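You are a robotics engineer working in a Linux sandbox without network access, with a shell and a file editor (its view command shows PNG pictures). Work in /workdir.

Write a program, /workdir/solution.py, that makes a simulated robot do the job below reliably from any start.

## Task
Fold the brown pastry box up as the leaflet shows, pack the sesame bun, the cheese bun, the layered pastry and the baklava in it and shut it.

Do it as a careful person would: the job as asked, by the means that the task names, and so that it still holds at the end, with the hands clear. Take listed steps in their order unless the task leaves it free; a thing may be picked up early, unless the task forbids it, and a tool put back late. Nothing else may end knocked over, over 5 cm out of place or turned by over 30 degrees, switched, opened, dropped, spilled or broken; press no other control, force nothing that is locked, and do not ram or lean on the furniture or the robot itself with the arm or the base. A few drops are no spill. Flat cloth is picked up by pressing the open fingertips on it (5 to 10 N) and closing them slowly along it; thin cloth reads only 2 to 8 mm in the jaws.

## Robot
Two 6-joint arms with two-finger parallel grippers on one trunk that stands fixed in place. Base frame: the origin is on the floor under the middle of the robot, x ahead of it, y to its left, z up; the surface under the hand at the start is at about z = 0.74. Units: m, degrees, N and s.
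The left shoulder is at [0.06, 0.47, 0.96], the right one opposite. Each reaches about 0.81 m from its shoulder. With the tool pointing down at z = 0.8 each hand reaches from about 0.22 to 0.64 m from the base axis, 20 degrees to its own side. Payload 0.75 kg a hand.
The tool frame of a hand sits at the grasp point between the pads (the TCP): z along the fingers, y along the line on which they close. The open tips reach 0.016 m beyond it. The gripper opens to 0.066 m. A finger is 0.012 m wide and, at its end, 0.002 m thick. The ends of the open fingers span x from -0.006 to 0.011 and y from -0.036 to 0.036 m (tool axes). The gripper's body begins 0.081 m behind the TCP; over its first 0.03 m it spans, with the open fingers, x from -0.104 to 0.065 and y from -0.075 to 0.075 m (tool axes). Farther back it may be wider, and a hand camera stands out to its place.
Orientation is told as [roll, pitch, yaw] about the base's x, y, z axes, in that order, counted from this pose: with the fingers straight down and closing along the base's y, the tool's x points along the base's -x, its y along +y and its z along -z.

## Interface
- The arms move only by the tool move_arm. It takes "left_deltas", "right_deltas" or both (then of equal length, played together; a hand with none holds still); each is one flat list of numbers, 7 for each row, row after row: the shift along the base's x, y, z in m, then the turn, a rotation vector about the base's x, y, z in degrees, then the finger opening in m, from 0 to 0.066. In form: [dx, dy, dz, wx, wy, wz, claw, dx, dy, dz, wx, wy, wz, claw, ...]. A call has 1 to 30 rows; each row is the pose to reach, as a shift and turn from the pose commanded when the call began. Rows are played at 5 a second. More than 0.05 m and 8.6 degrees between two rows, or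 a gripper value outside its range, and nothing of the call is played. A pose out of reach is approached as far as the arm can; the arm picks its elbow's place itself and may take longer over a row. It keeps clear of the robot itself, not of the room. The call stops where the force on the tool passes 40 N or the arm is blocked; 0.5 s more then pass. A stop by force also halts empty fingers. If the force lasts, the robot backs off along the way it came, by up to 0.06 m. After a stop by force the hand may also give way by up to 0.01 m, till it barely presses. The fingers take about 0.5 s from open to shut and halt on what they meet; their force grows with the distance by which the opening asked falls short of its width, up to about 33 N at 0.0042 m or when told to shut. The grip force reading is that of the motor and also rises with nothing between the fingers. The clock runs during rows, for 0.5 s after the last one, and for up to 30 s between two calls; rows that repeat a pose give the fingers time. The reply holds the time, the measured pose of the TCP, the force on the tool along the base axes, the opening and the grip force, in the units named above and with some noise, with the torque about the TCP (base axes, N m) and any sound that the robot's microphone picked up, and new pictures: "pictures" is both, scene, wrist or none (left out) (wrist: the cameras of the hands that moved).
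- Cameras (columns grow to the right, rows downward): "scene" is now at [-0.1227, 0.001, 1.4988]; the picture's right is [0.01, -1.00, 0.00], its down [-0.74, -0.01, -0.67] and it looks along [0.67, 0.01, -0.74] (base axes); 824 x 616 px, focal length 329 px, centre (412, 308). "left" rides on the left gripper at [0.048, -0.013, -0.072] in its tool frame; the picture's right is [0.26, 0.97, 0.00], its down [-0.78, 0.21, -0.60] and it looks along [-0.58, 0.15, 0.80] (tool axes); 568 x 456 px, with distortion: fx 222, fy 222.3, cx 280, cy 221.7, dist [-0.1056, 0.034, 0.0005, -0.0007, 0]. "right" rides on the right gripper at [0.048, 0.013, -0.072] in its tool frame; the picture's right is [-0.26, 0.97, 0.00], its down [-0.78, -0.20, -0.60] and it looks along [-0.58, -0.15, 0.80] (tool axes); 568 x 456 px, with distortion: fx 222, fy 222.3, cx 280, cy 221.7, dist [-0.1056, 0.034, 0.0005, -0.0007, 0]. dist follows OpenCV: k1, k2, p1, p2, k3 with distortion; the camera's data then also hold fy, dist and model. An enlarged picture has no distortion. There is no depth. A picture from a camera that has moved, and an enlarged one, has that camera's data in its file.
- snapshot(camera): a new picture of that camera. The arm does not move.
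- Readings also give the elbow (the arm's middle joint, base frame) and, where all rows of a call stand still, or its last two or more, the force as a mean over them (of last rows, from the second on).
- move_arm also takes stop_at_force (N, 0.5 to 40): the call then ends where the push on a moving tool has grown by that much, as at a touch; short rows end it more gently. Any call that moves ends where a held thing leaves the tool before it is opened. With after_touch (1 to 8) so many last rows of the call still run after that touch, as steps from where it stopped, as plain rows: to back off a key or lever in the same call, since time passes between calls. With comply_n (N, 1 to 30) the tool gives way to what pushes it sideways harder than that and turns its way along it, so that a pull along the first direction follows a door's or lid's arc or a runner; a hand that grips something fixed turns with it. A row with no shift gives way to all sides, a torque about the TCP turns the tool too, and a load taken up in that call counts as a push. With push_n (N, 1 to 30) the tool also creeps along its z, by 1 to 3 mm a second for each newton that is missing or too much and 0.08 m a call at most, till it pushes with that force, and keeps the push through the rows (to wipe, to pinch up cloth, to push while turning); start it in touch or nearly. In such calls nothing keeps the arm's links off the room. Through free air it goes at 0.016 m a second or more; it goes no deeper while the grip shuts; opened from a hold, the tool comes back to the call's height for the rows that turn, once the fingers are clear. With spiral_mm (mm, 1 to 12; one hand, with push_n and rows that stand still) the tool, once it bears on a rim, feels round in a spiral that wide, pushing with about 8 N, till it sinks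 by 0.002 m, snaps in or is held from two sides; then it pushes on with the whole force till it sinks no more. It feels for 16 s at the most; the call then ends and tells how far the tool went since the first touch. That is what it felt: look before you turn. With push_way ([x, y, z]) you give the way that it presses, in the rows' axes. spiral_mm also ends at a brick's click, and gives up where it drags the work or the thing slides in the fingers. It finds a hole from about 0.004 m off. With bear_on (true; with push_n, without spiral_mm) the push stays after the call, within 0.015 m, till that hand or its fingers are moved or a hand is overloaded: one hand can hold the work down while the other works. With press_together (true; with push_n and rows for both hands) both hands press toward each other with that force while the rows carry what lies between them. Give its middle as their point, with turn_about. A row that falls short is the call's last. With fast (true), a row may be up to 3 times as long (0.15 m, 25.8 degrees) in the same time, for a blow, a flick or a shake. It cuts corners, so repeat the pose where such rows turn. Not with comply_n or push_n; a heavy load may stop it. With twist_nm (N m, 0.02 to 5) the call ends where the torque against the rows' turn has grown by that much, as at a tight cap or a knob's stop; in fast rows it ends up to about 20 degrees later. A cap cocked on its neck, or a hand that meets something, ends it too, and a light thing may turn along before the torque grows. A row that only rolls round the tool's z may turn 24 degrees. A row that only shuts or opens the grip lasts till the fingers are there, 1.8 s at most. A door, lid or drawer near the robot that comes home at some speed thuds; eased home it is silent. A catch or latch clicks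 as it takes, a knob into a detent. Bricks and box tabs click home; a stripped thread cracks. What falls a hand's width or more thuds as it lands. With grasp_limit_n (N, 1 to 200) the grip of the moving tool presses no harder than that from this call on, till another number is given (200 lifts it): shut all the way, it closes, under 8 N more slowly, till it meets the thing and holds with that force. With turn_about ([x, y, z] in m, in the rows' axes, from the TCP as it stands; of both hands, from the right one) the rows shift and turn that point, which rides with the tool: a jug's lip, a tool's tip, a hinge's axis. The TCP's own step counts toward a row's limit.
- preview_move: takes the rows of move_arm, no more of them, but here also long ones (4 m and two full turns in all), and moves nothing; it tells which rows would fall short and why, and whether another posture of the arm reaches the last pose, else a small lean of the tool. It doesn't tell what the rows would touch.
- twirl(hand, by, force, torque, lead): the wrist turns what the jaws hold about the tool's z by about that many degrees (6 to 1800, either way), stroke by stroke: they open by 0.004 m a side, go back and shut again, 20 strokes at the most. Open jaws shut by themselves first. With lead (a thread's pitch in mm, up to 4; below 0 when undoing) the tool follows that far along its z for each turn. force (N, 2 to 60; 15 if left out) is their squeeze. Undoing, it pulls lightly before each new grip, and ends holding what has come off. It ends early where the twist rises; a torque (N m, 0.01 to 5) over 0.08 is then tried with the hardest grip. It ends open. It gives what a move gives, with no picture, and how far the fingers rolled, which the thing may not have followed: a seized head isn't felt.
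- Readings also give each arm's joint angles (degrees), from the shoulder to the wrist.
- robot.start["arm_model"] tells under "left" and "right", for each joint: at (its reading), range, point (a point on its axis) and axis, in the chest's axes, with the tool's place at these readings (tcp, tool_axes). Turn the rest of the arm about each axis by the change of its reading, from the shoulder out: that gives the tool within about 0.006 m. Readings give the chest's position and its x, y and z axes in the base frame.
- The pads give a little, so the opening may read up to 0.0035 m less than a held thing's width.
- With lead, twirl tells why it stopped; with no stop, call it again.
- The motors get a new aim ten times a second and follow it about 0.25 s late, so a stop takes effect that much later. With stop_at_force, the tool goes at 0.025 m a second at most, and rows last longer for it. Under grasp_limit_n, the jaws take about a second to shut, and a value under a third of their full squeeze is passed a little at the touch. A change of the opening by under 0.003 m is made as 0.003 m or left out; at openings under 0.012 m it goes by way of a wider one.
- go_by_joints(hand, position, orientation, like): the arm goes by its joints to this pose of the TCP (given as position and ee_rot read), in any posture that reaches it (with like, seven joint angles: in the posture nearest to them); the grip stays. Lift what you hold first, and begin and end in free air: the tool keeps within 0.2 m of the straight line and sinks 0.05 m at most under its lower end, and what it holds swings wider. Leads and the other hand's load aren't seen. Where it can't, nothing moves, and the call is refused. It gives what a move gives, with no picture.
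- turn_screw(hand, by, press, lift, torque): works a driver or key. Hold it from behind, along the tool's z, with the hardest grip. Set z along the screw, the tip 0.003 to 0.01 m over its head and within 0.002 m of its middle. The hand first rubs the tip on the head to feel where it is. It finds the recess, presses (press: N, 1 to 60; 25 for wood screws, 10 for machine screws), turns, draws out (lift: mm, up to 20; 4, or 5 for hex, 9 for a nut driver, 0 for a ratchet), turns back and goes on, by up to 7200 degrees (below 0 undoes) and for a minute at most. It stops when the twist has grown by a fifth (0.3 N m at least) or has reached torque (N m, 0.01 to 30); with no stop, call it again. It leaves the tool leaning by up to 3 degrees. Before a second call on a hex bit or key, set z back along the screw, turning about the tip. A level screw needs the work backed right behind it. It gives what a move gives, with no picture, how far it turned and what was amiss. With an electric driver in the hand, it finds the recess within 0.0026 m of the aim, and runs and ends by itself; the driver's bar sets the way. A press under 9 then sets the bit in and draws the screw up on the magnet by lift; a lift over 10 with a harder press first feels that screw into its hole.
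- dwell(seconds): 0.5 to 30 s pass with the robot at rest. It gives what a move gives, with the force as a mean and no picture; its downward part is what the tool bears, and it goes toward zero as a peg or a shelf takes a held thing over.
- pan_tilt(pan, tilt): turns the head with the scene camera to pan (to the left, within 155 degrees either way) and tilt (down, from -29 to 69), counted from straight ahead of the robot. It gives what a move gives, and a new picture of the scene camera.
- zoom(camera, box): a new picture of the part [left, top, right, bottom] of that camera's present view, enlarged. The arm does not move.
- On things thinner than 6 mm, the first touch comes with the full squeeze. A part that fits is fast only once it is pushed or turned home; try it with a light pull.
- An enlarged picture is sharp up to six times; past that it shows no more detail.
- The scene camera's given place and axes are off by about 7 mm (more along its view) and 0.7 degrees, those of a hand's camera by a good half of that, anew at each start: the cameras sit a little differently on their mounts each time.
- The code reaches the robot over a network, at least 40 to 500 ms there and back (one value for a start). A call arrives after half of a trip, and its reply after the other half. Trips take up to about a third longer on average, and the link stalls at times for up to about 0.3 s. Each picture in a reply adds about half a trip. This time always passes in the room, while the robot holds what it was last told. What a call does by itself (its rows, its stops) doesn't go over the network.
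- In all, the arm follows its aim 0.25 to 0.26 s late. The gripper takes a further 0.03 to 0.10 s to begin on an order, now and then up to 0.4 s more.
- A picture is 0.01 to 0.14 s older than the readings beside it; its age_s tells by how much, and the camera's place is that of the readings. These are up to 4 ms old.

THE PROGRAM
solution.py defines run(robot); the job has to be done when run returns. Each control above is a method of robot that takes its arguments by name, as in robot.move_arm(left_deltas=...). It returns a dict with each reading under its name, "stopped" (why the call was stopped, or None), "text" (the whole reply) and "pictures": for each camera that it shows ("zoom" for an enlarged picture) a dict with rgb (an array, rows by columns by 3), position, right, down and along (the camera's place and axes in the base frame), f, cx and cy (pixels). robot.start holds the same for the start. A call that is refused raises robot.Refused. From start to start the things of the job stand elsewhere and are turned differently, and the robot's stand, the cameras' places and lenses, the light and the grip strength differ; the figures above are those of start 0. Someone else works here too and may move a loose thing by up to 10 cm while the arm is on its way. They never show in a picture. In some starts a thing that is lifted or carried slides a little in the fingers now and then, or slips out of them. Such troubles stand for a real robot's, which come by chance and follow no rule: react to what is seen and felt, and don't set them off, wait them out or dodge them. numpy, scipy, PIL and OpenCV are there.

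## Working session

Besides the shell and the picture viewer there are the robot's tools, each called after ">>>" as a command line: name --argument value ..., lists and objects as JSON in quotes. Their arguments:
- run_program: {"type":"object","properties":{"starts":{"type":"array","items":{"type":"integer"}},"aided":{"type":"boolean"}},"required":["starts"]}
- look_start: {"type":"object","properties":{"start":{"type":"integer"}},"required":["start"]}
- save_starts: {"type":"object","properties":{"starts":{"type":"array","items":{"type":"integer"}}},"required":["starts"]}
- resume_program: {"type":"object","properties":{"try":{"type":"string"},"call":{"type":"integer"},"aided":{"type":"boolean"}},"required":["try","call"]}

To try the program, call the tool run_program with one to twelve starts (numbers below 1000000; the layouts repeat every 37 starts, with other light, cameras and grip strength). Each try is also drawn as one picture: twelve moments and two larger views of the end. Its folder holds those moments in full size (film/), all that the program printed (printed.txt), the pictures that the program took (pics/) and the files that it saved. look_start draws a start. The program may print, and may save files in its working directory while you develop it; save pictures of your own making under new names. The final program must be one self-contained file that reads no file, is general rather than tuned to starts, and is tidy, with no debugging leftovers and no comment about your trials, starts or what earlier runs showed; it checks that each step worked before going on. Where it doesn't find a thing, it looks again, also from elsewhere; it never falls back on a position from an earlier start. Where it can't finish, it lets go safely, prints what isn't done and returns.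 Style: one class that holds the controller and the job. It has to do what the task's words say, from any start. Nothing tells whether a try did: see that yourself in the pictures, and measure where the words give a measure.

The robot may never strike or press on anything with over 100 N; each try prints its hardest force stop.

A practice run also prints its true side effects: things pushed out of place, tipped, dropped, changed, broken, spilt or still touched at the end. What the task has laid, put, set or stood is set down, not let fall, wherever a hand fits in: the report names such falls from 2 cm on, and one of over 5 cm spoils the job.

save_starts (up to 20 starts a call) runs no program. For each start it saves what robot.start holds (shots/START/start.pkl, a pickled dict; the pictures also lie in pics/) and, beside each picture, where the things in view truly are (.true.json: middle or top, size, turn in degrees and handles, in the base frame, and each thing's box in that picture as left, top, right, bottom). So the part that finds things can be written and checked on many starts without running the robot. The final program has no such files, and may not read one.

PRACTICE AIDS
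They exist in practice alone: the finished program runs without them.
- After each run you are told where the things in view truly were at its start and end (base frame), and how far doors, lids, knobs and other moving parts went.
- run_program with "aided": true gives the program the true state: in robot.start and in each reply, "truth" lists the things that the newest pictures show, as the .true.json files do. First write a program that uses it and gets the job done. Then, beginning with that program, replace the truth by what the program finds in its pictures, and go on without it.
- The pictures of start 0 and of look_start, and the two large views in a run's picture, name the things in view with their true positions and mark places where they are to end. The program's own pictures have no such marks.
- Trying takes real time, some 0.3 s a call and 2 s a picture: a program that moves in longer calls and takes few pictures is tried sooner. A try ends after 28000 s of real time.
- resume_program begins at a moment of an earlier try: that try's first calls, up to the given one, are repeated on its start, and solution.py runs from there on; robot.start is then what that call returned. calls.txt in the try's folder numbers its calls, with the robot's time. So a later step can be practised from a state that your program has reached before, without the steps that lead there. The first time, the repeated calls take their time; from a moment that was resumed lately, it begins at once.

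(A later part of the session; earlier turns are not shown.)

```bash
cd /workdir && cat src/dev.py ex/full.py mk2.py lg.sh lg3.sh dry.py; cat t31.py
```

```text
# ======================= DEV ONLY
import pickle, base64, builtins, sys, traceback, time
np.set_printoptions(precision=1,suppress=True,linewidth=220)
def print(*a):
    with open('log.txt','a') as f: builtins.print(*a,file=f)
TN={'front wall':FRONT,'wall top':TOP,'inner wall':INNER,'back wall':BACK,'lid':LID,'lid flap':FLAP,'right side':7,'left side':8,'right lid wing':9,'left lid wing':10,'right front ear':11,'right back ear':12,'left front ear':13,'left back ear':14}
SN=['B','fw','top','in','bw','lid','flap','S+','S-','W+','W-','E+f','E+b','E-f','E-b']
class Dev(PastryBoxJob):
    def __init__(s,robot):
        s.n=0; s.T={}; s.quiet=False
        if STATE:
            import zlib; d=pickle.loads(zlib.decompress(base64.b64decode(STATE))); s.__dict__.update(d); s.robot=robot; s.reading={**s.reading,**robot.start}
        else: super().__init__(robot)
        s.note(robot.start)
    def mark(s,name):
        d={k:v for k,v in s.__dict__.items() if k not in('robot',)}
        d['reading']={k:v for k,v in s.reading.items() if k not in('pictures','truth')}; d['head']={**s.head,'rgb':np.zeros_like(s.head['rgb'])[:,:,:3]}
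        import zlib
        open('state_%s.txt'%name,'w').write('%d %s'%(s.n,base64.b64encode(zlib.compress(pickle.dumps(d))).decode())); print('=====',name,'call',s.n,'t',s.reading['t'])
    def note(s,r):
        for t in r.get('truth') or []: s.T[t['name'].replace('brown pastry box ','')]={**t,'n':s.n}
    def call(s,control,**kw):
        s.n+=1; r=super().call(control,**kw); s.note(r)
        snd=[l for l in r['text'].split('\n') if 'sound' in l.lower() or 'click' in l.lower()]
        if snd: print('SOUND',snd)
        if r.get('stopped') or 'short' in r['text']: print('STOPPED',r.get('stopped'),[l for l in r['text'].split('\n') if 'short' in l])
        return r
    def move(s,paths,**kw):
        try: return super().move(paths,**kw)
        finally:
            fr=sys._getframe(1)
            if not s.quiet and s.box is not None and fr.f_code.co_name not in('park','lift','calibrate','travel'): s.show('%s:%d'%(fr.f_code.co_name,fr.f_lineno),paths)
    def show(s,tag,hs=MIRROR):
        for h in hs:
            A=s.box[:3,:3]; print(f'[{s.n}]',tag,h[0],'B',s.in_box(s.tip(h))*1000,'err',s.miss(h)@A*1000,'F',np.array(s.reading[h+'_ft_force'])@A,'g %.1f'%(s.gap(h)*1000),'q',np.round(np.degrees(s.joints(h))).astype(int))
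    def truth(s,tag='',fit=None):
        b=s.T.get('brown pastry box',{}); yaw=turn_between(s.box[:3,:3],np.eye(3))[2]
        print('  >',tag,'[%d]'%s.n,'true',b.get('centre'),b.get('yaw'),'tilt',b.get('tilt'),'est-true',(s.box[:2,3]-b['centre'][:2])*1000 if b else s.box[:2,3]*1000,'%.1f'%yaw,'q %.2f'%fit.quality if fit else '',
          ' '.join('%s=%.*f%s%s'%(SN[i],int(i in (1,2,3)),s.T[k]['now'],'' if s.T[k]['n']>=s.n-2 else '?','' if s.T[k]['now']==s.folds[i] else '/%.0f'%s.folds[i]) for k,i in TN.items() if k in s.T and (abs(s.T[k]['now'])>0.9 or abs(s.folds[i])>.9)))
    def resync(s,h):
        p=s.hands[h].sent[0]; super().resync(h)
        if s.hands[h].sent[0] is not p: print('RESYNC',h,(s.hands[h].sent[0]-p)*1e3)
    def true_fold(s,i): return s.T[[k for k in TN if TN[k]==i][0]]['now']
    def cheat(s):
        for k,i in TN.items():
            if k in s.T: s.folds[i]=s.T[k]['now']
    def look(s,*a,**kw):
        fit=super().look(*a,**kw); s.truth('look:'+sys._getframe(1).f_code.co_name,fit); return fit
    def peek(s,tag=''):
        v=s.box_view(); s.cheat()
        b=s.T.get('brown pastry box',{})
        fit=fit_box([v],s.box,s.folds,(0.02,0.02,1e-4,.01,.01,5),reaches=(30,20,12,8,5,3,3))
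        if fit.quality>.5: s.box=flat_pose(*fit.pose[:2,3],turn_between(fit.pose[:3,:3],np.eye(3))[2])
        s.truth(tag,fit)
    def glance(s,tag=''):
        s.box_view(); s.truth(tag)
    def measure_shot(s,view,fit):
        print('shot',view.camera,'q %.2f hits %d'%(fit.quality,fit.hits),None if view.q is None else np.round(np.degrees(view.q))); return PastryBoxJob.measure_shot(view,fit)
    def solve_calibration(s,shots):
        s.sol=None; r=super().solve_calibration(shots); s.sol=(r.cost,np.sqrt(np.diag(np.linalg.inv(r.jac.T@r.jac))),np.linalg.norm(r.fun[30:].reshape(-1,6),axis=1)); return r
    def count_pastries(s):
        f=super().count_pastries()
        print('  pastries',[(p.kind.name[:3],'%.2f'%p.match,'r%.2f'%p.redness,s.near(p)) for p in f]); return f
    def look_down_on(s,*a):
        p=super().look_down_on(*a); print('  down',p.kind.name,'%.2f'%p.match,s.near(p)); return p
    def near(s,p):
        c=[(np.linalg.norm(p.xy-t['centre'][:2]),k,t) for k,t in s.T.items() if k in('sesame bun','cheese bun','layered pastry','baklava')]
        if not c: return np.round(s.in_box(vec(*p.xy,TABLE))[:2]*1000)
        _,k,t=min(c,key=lambda x:x[0]); return '%s %s dyaw %.0f B%s'%(k[:3],(p.xy-t['centre'][:2])*1000,(p.yaw-t['yaw']+90)%180-90,s.in_box(np.array(t['centre']))*1000)
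    def plan_carry(s,*a):
        r=super().plan_carry(*a); print('  carry',a[0].kind.name,a[1]*1000,'swing %.0f tip %d'%r[1:],'tool',r[0][:,2]*100); return r
    def bring_to(s,goal,*a):
        print('  bring_to',goal*(1000,1000,1),'from',place_of(s.box)*(1000,1000,1)); super().bring_to(goal,*a)
    def calibrate(s):
        super().calibrate(); print('cal cost %.1f'%s.sol[0],s.sol[2])
        for h in MIRROR: print(h,np.degrees(s.joint_offset[h]),s.mount[h]*[1e3,1e3,1e3,1,1,1])
        print('scene',s.mount[SCENE]*[1e3,1e3,1e3,1,1,1]); s.truth('cal')
def run(robot):
    b=Dev(robot)
    try: experiment(b)
    except Exception: print(traceback.format_exc())
def close_up(b,hand,pt,half,name):
    v=b.hand_view(hand); c=np.clip(project(v,pt[None])[0],half+1,np.array([567,455])-half)
    r=b.call('zoom',camera=hand,box=[int(c[0]-half),int(c[1]-half*.8),int(c[0]+half),int(c[1]+half*.8)])
    cv2.imwrite(name,(255*(r['pictures']['zoom']['rgb'][::-1,::-1,2::-1]/255)**.5).astype(np.uint8))
def experiment(b):
    steps=b.steps()
    for i in range(getattr(b,'k',0),len(steps)):
        b.k=i; b.mark('s%d'%i)
        try: steps[i][1]()
        except Setback as e:
            print('FAILED',steps[i][0],e); b.let_go(); b.glance('end'); return
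    b.k=len(steps); b.mark('end'); b.glance('end'); print('DONE t',b.reading['t'])
import sys,glob
# mk2.py EXP [RUN STAGE]
parts=sorted(glob.glob('src/[a-z]_*.py'))+['src/dev.py','ex/%s.py'%sys.argv[1]]; st='None'
if len(sys.argv)>2:
    d=glob.glob('runs/%s*'%sys.argv[2])[0]; n,b=open('%s/state_%s.txt'%(d,sys.argv[3])).read().split(); st=repr(b); print('resume',d,'call',n)
open('solution.py','w').write(''.join(open(p).read() for p in parts)+'STATE=%s\n'%st)
#!/bin/bash
# lg.sh RUN FROM [hide] [width] : log from a mark on
sed -n "/$2/,\$p" /workdir/runs/$1/log.txt | grep -Ev "^shot|^left|^right|^scene|hover:|look:confirm${3:+|$3}" | sed -E 's/ +/ /g; s/\[ /[/g; s/ tilt 0//; s/, 0.74[12]\]/]/' | cut -c1-${4:-170}
#!/bin/bash
# lg3.sh RUNGLOB [hide-regex] [width]
for d in /workdir/runs/$1*; do echo "#### $d"; grep -Ev "^shot|^left|^right|^scene${2:+|$2}" $d/log.txt | sed -E 's/ +/ /g; s/\[ /[/g' | cut -c1-${3:-200}; done
# dev: dry run with an ideal robot; reports reach, joint ranges, hand-hand and platform distances
from hm import *
import sys
class Dry(PastryBoxJob):
    def __init__(s,place,folds={}):
        s.joint_offset={h:np.zeros(6) for h in MIRROR}; s.box=flat_pose(*place); s.folds=with_angles(np.zeros(15),folds) if folds else np.zeros(15)
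        s.room=lambda p: np.ones(len(p)); s.clicks=2; s.packed=[]; s.questions=(); s.hands={}; s.log=[]
        for h in MIRROR:
            s.hands[h]=st=SimpleNamespace(finger=0,lag=np.zeros(6),trim=np.zeros(6),p=vec(0.3,-0.52*MIRROR[h],1.03),R=s.leaning(0,0,45,False),gap=.066,push=NONE)
            st.q=s.posture(h,st.p,st.R,st.gap)
    def joints(s,h): return s.hands[h].q
    def gap(s,h): return max(s.hands[h].gap,.04*(s.hands[h].gap==0))
    def tip(s,h): return s.hands[h].p.copy()
    def resync(s,h): pass
    def look(s,*a,**k): pass
    def bring_to(s,*a): pass
    def station(s,*a): pass
    def play(s,*a,**k): pass
    def move(s,paths,step=.03,twist=7,hold=0,**k):
        paths={h:[p] if isinstance(p,dict) else p for h,p in paths.items()}; rows=s.spread_out(paths,step,twist)
        f=sys._getframe(1); tag=f.f_code.co_name+':%d'%f.f_lineno
        for k in range(len(list(rows.values())[0])):
            for h in rows:
                st=s.hands[h]; r=rows[h][k]; q=inverse(h,r['p']-r['R']@s.tip_in_tool(h,r['gap']),r['R'],st.q)
                vars(st).update(r)
                if q is not None: st.q=q
            C={h:cloud(st.p,st.R,st.gap,st.finger)[::3] for h,st in s.hands.items()}
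            d=dist(C[LEFT],C[RIGHT]) if np.linalg.norm(s.hands[LEFT].p-s.hands[RIGHT].p)<.4 else .3
            for h in rows:
                st=s.hands[h]; c=C[h]; pl=np.hypot(np.maximum(c[:,0]-PLATFORM_X,0),np.maximum(c[:,2]-PLATFORM_Z,0)).min()
                s.log.append((tag,h,wrist_reach(h,st.p+0,st.R) if 0 else np.linalg.norm(st.p-st.R@s.tip_in_tool(h,st.gap)-st.R[:,2]*WRIST_TO_TCP-shoulder(h)),d,pl,*np.degrees(st.q)))
    def report(s,name):
        for h in MIRROR:
            L=[l for l in s.log if l[1]==h]
            if not L: continue
            A=np.array([l[2:] for l in L]); w=lambda i:L[i][0]
            print('%-14s'%name,h[0],'reach %.3f..%.3f(%s)'%(A[:,0].min(),A[:,0].max(),w(A[:,0].argmax())),'hands %.0f(%s)'%(A[:,1].min()*1e3,w(A[:,1].argmin())),'plat %.0f'%(A[:,2].min()*1e3),'J2 %d J3 %d J4 %d..%d J5 %d..%d J6 %d..%d'%(A[:,4].min(),A[:,5].max(),A[:,6].min(),A[:,6].max(),A[:,7].min(),A[:,7].max(),A[:,8].min(),A[:,8].max()))
def dry(name,place,folds,f):
    b=Dry(place,folds)
    try: f(b)
    except Setback as e: print(name,place,'SETBACK',e)
    b.report('%s %.3f %.3f'%(name,*place[:2])); return b
SIDES={7:94,8:94,11:-40,12:-40,13:-40,14:-40}; EARS={7:92,8:92,11:88,12:88,13:88,14:88}; TRAY={**EARS,1:90,2:90,3:90}
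from pv import *
import dry as D
class Dr(D.Dry):
    bring_to=PastryBoxJob.bring_to; station=PastryBoxJob.station
    def press_down(s,h,x,y,R,*a,**k):
        s.note.append('%s(%.2f,%.2f)'%(h[0],*s.at(x,y)[:2])); PastryBoxJob.press_down(s,h,x,y,R,*a,**k)
    def drag(s,g):
        s.note.append('|'); PastryBoxJob.drag(s,g)
for n in range(20):
    B=true(n)['brown pastry box']; b=Dr((*B['centre'][:2],B['yaw'])); b.room=free_room(start(n)); b.note=[]
    g=b.station((0.355, 0.33, 0.37), (0.17, 0.16, 0.205), [vec(0.16, 0, 0)])
    try: b.bring_to(g)
    except Setback as e: print('SETBACK',e)
    print(n,B['centre'][:2],B['yaw'],'->',g[:2]*1e3,' '.join(b.note)); b.report('   ')
```

```bash
cd /workdir; cat hm.py; ls runs | tail -12; nproc
```

```text
# dev: offline hand model + clearance checks
import glob,numpy as np
from scipy.spatial import cKDTree
exec(''.join(open(p).read() for p in sorted(glob.glob('src/[a-z]_*.py'))))
np.set_printoptions(precision=1,suppress=True,linewidth=200)
def blk(x,y,z,h=0.006):
    g=np.stack(np.meshgrid(*[np.linspace(a,b,max(2,int((b-a)/h)+1)) for a,b in (x,y,z)],indexing='ij'),-1)
    m=np.ones(g.shape[:3],bool); m[1:-1,1:-1,1:-1]=False; return g[m]
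BODY=np.vstack([blk((-.033,.033),(-.075,.075),(-.125,-.097)),blk((-.035,.035),(-.035,.035),(-.24,-.125)),blk((-.104,-.06),(-.023,.023),(-.16,-.105)),blk((-.06,-.03),(-.02,.02),(-.175,-.15)),blk((.04,.065),(-.022,.022),(-.11,-.088))])
def fingers(gap):
    out=[]
    for d in np.arange(0,.097,.004):
        w=min(.005+d*.3,.028); t=min(.002+d*.42,.024)
        for s in (1,-1):
            out+= [(x,s*(gap/2+y),-d) for x in np.linspace(-w,w,2+int(w/.003)) for y in (0,t)]
    return np.array(out)
def cloud(p,R,gap,finger=0,body=False):
    pts=BODY if body else np.vstack([BODY,fingers(gap)])
    return p+(pts-[0,finger*gap/2,0])@R.T
def dist(a,b): return cKDTree(a).query(b)[0].min()
def job(x=.36,y=.17,yaw=0):
    b=PastryBoxJob.__new__(PastryBoxJob); b.box=flat_pose(x,y,yaw); b.folds=np.zeros(15); b.joint_offset={h:np.zeros(6) for h in MIRROR}
    b.hands={h:SimpleNamespace(finger=0) for h in MIRROR}; return b
def card(b,folds=None,only=None):
    P=panel_poses(b.box,b.folds if folds is None else folds); g=np.stack(np.meshgrid(np.arange(-.14,.14,.003),np.arange(-.21,.37,.003)),-1).reshape(-1,2); l=panel_at(g)
    return np.vstack([apply(P[i],np.c_[g[l==i],np.zeros((l==i).sum())]) for i in (only or range(15))])
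def qq(b,h,p,R,gap=0):
    q=b.posture(h,p,R,gap); return None if q is None else np.round(np.degrees(q)).astype(int)
070_start18
070_start3
070_start4
070_start6
071_start1
071_start7
072_start1
072_start16
072_start19
072_start7
073_start1
073_start19
2
```

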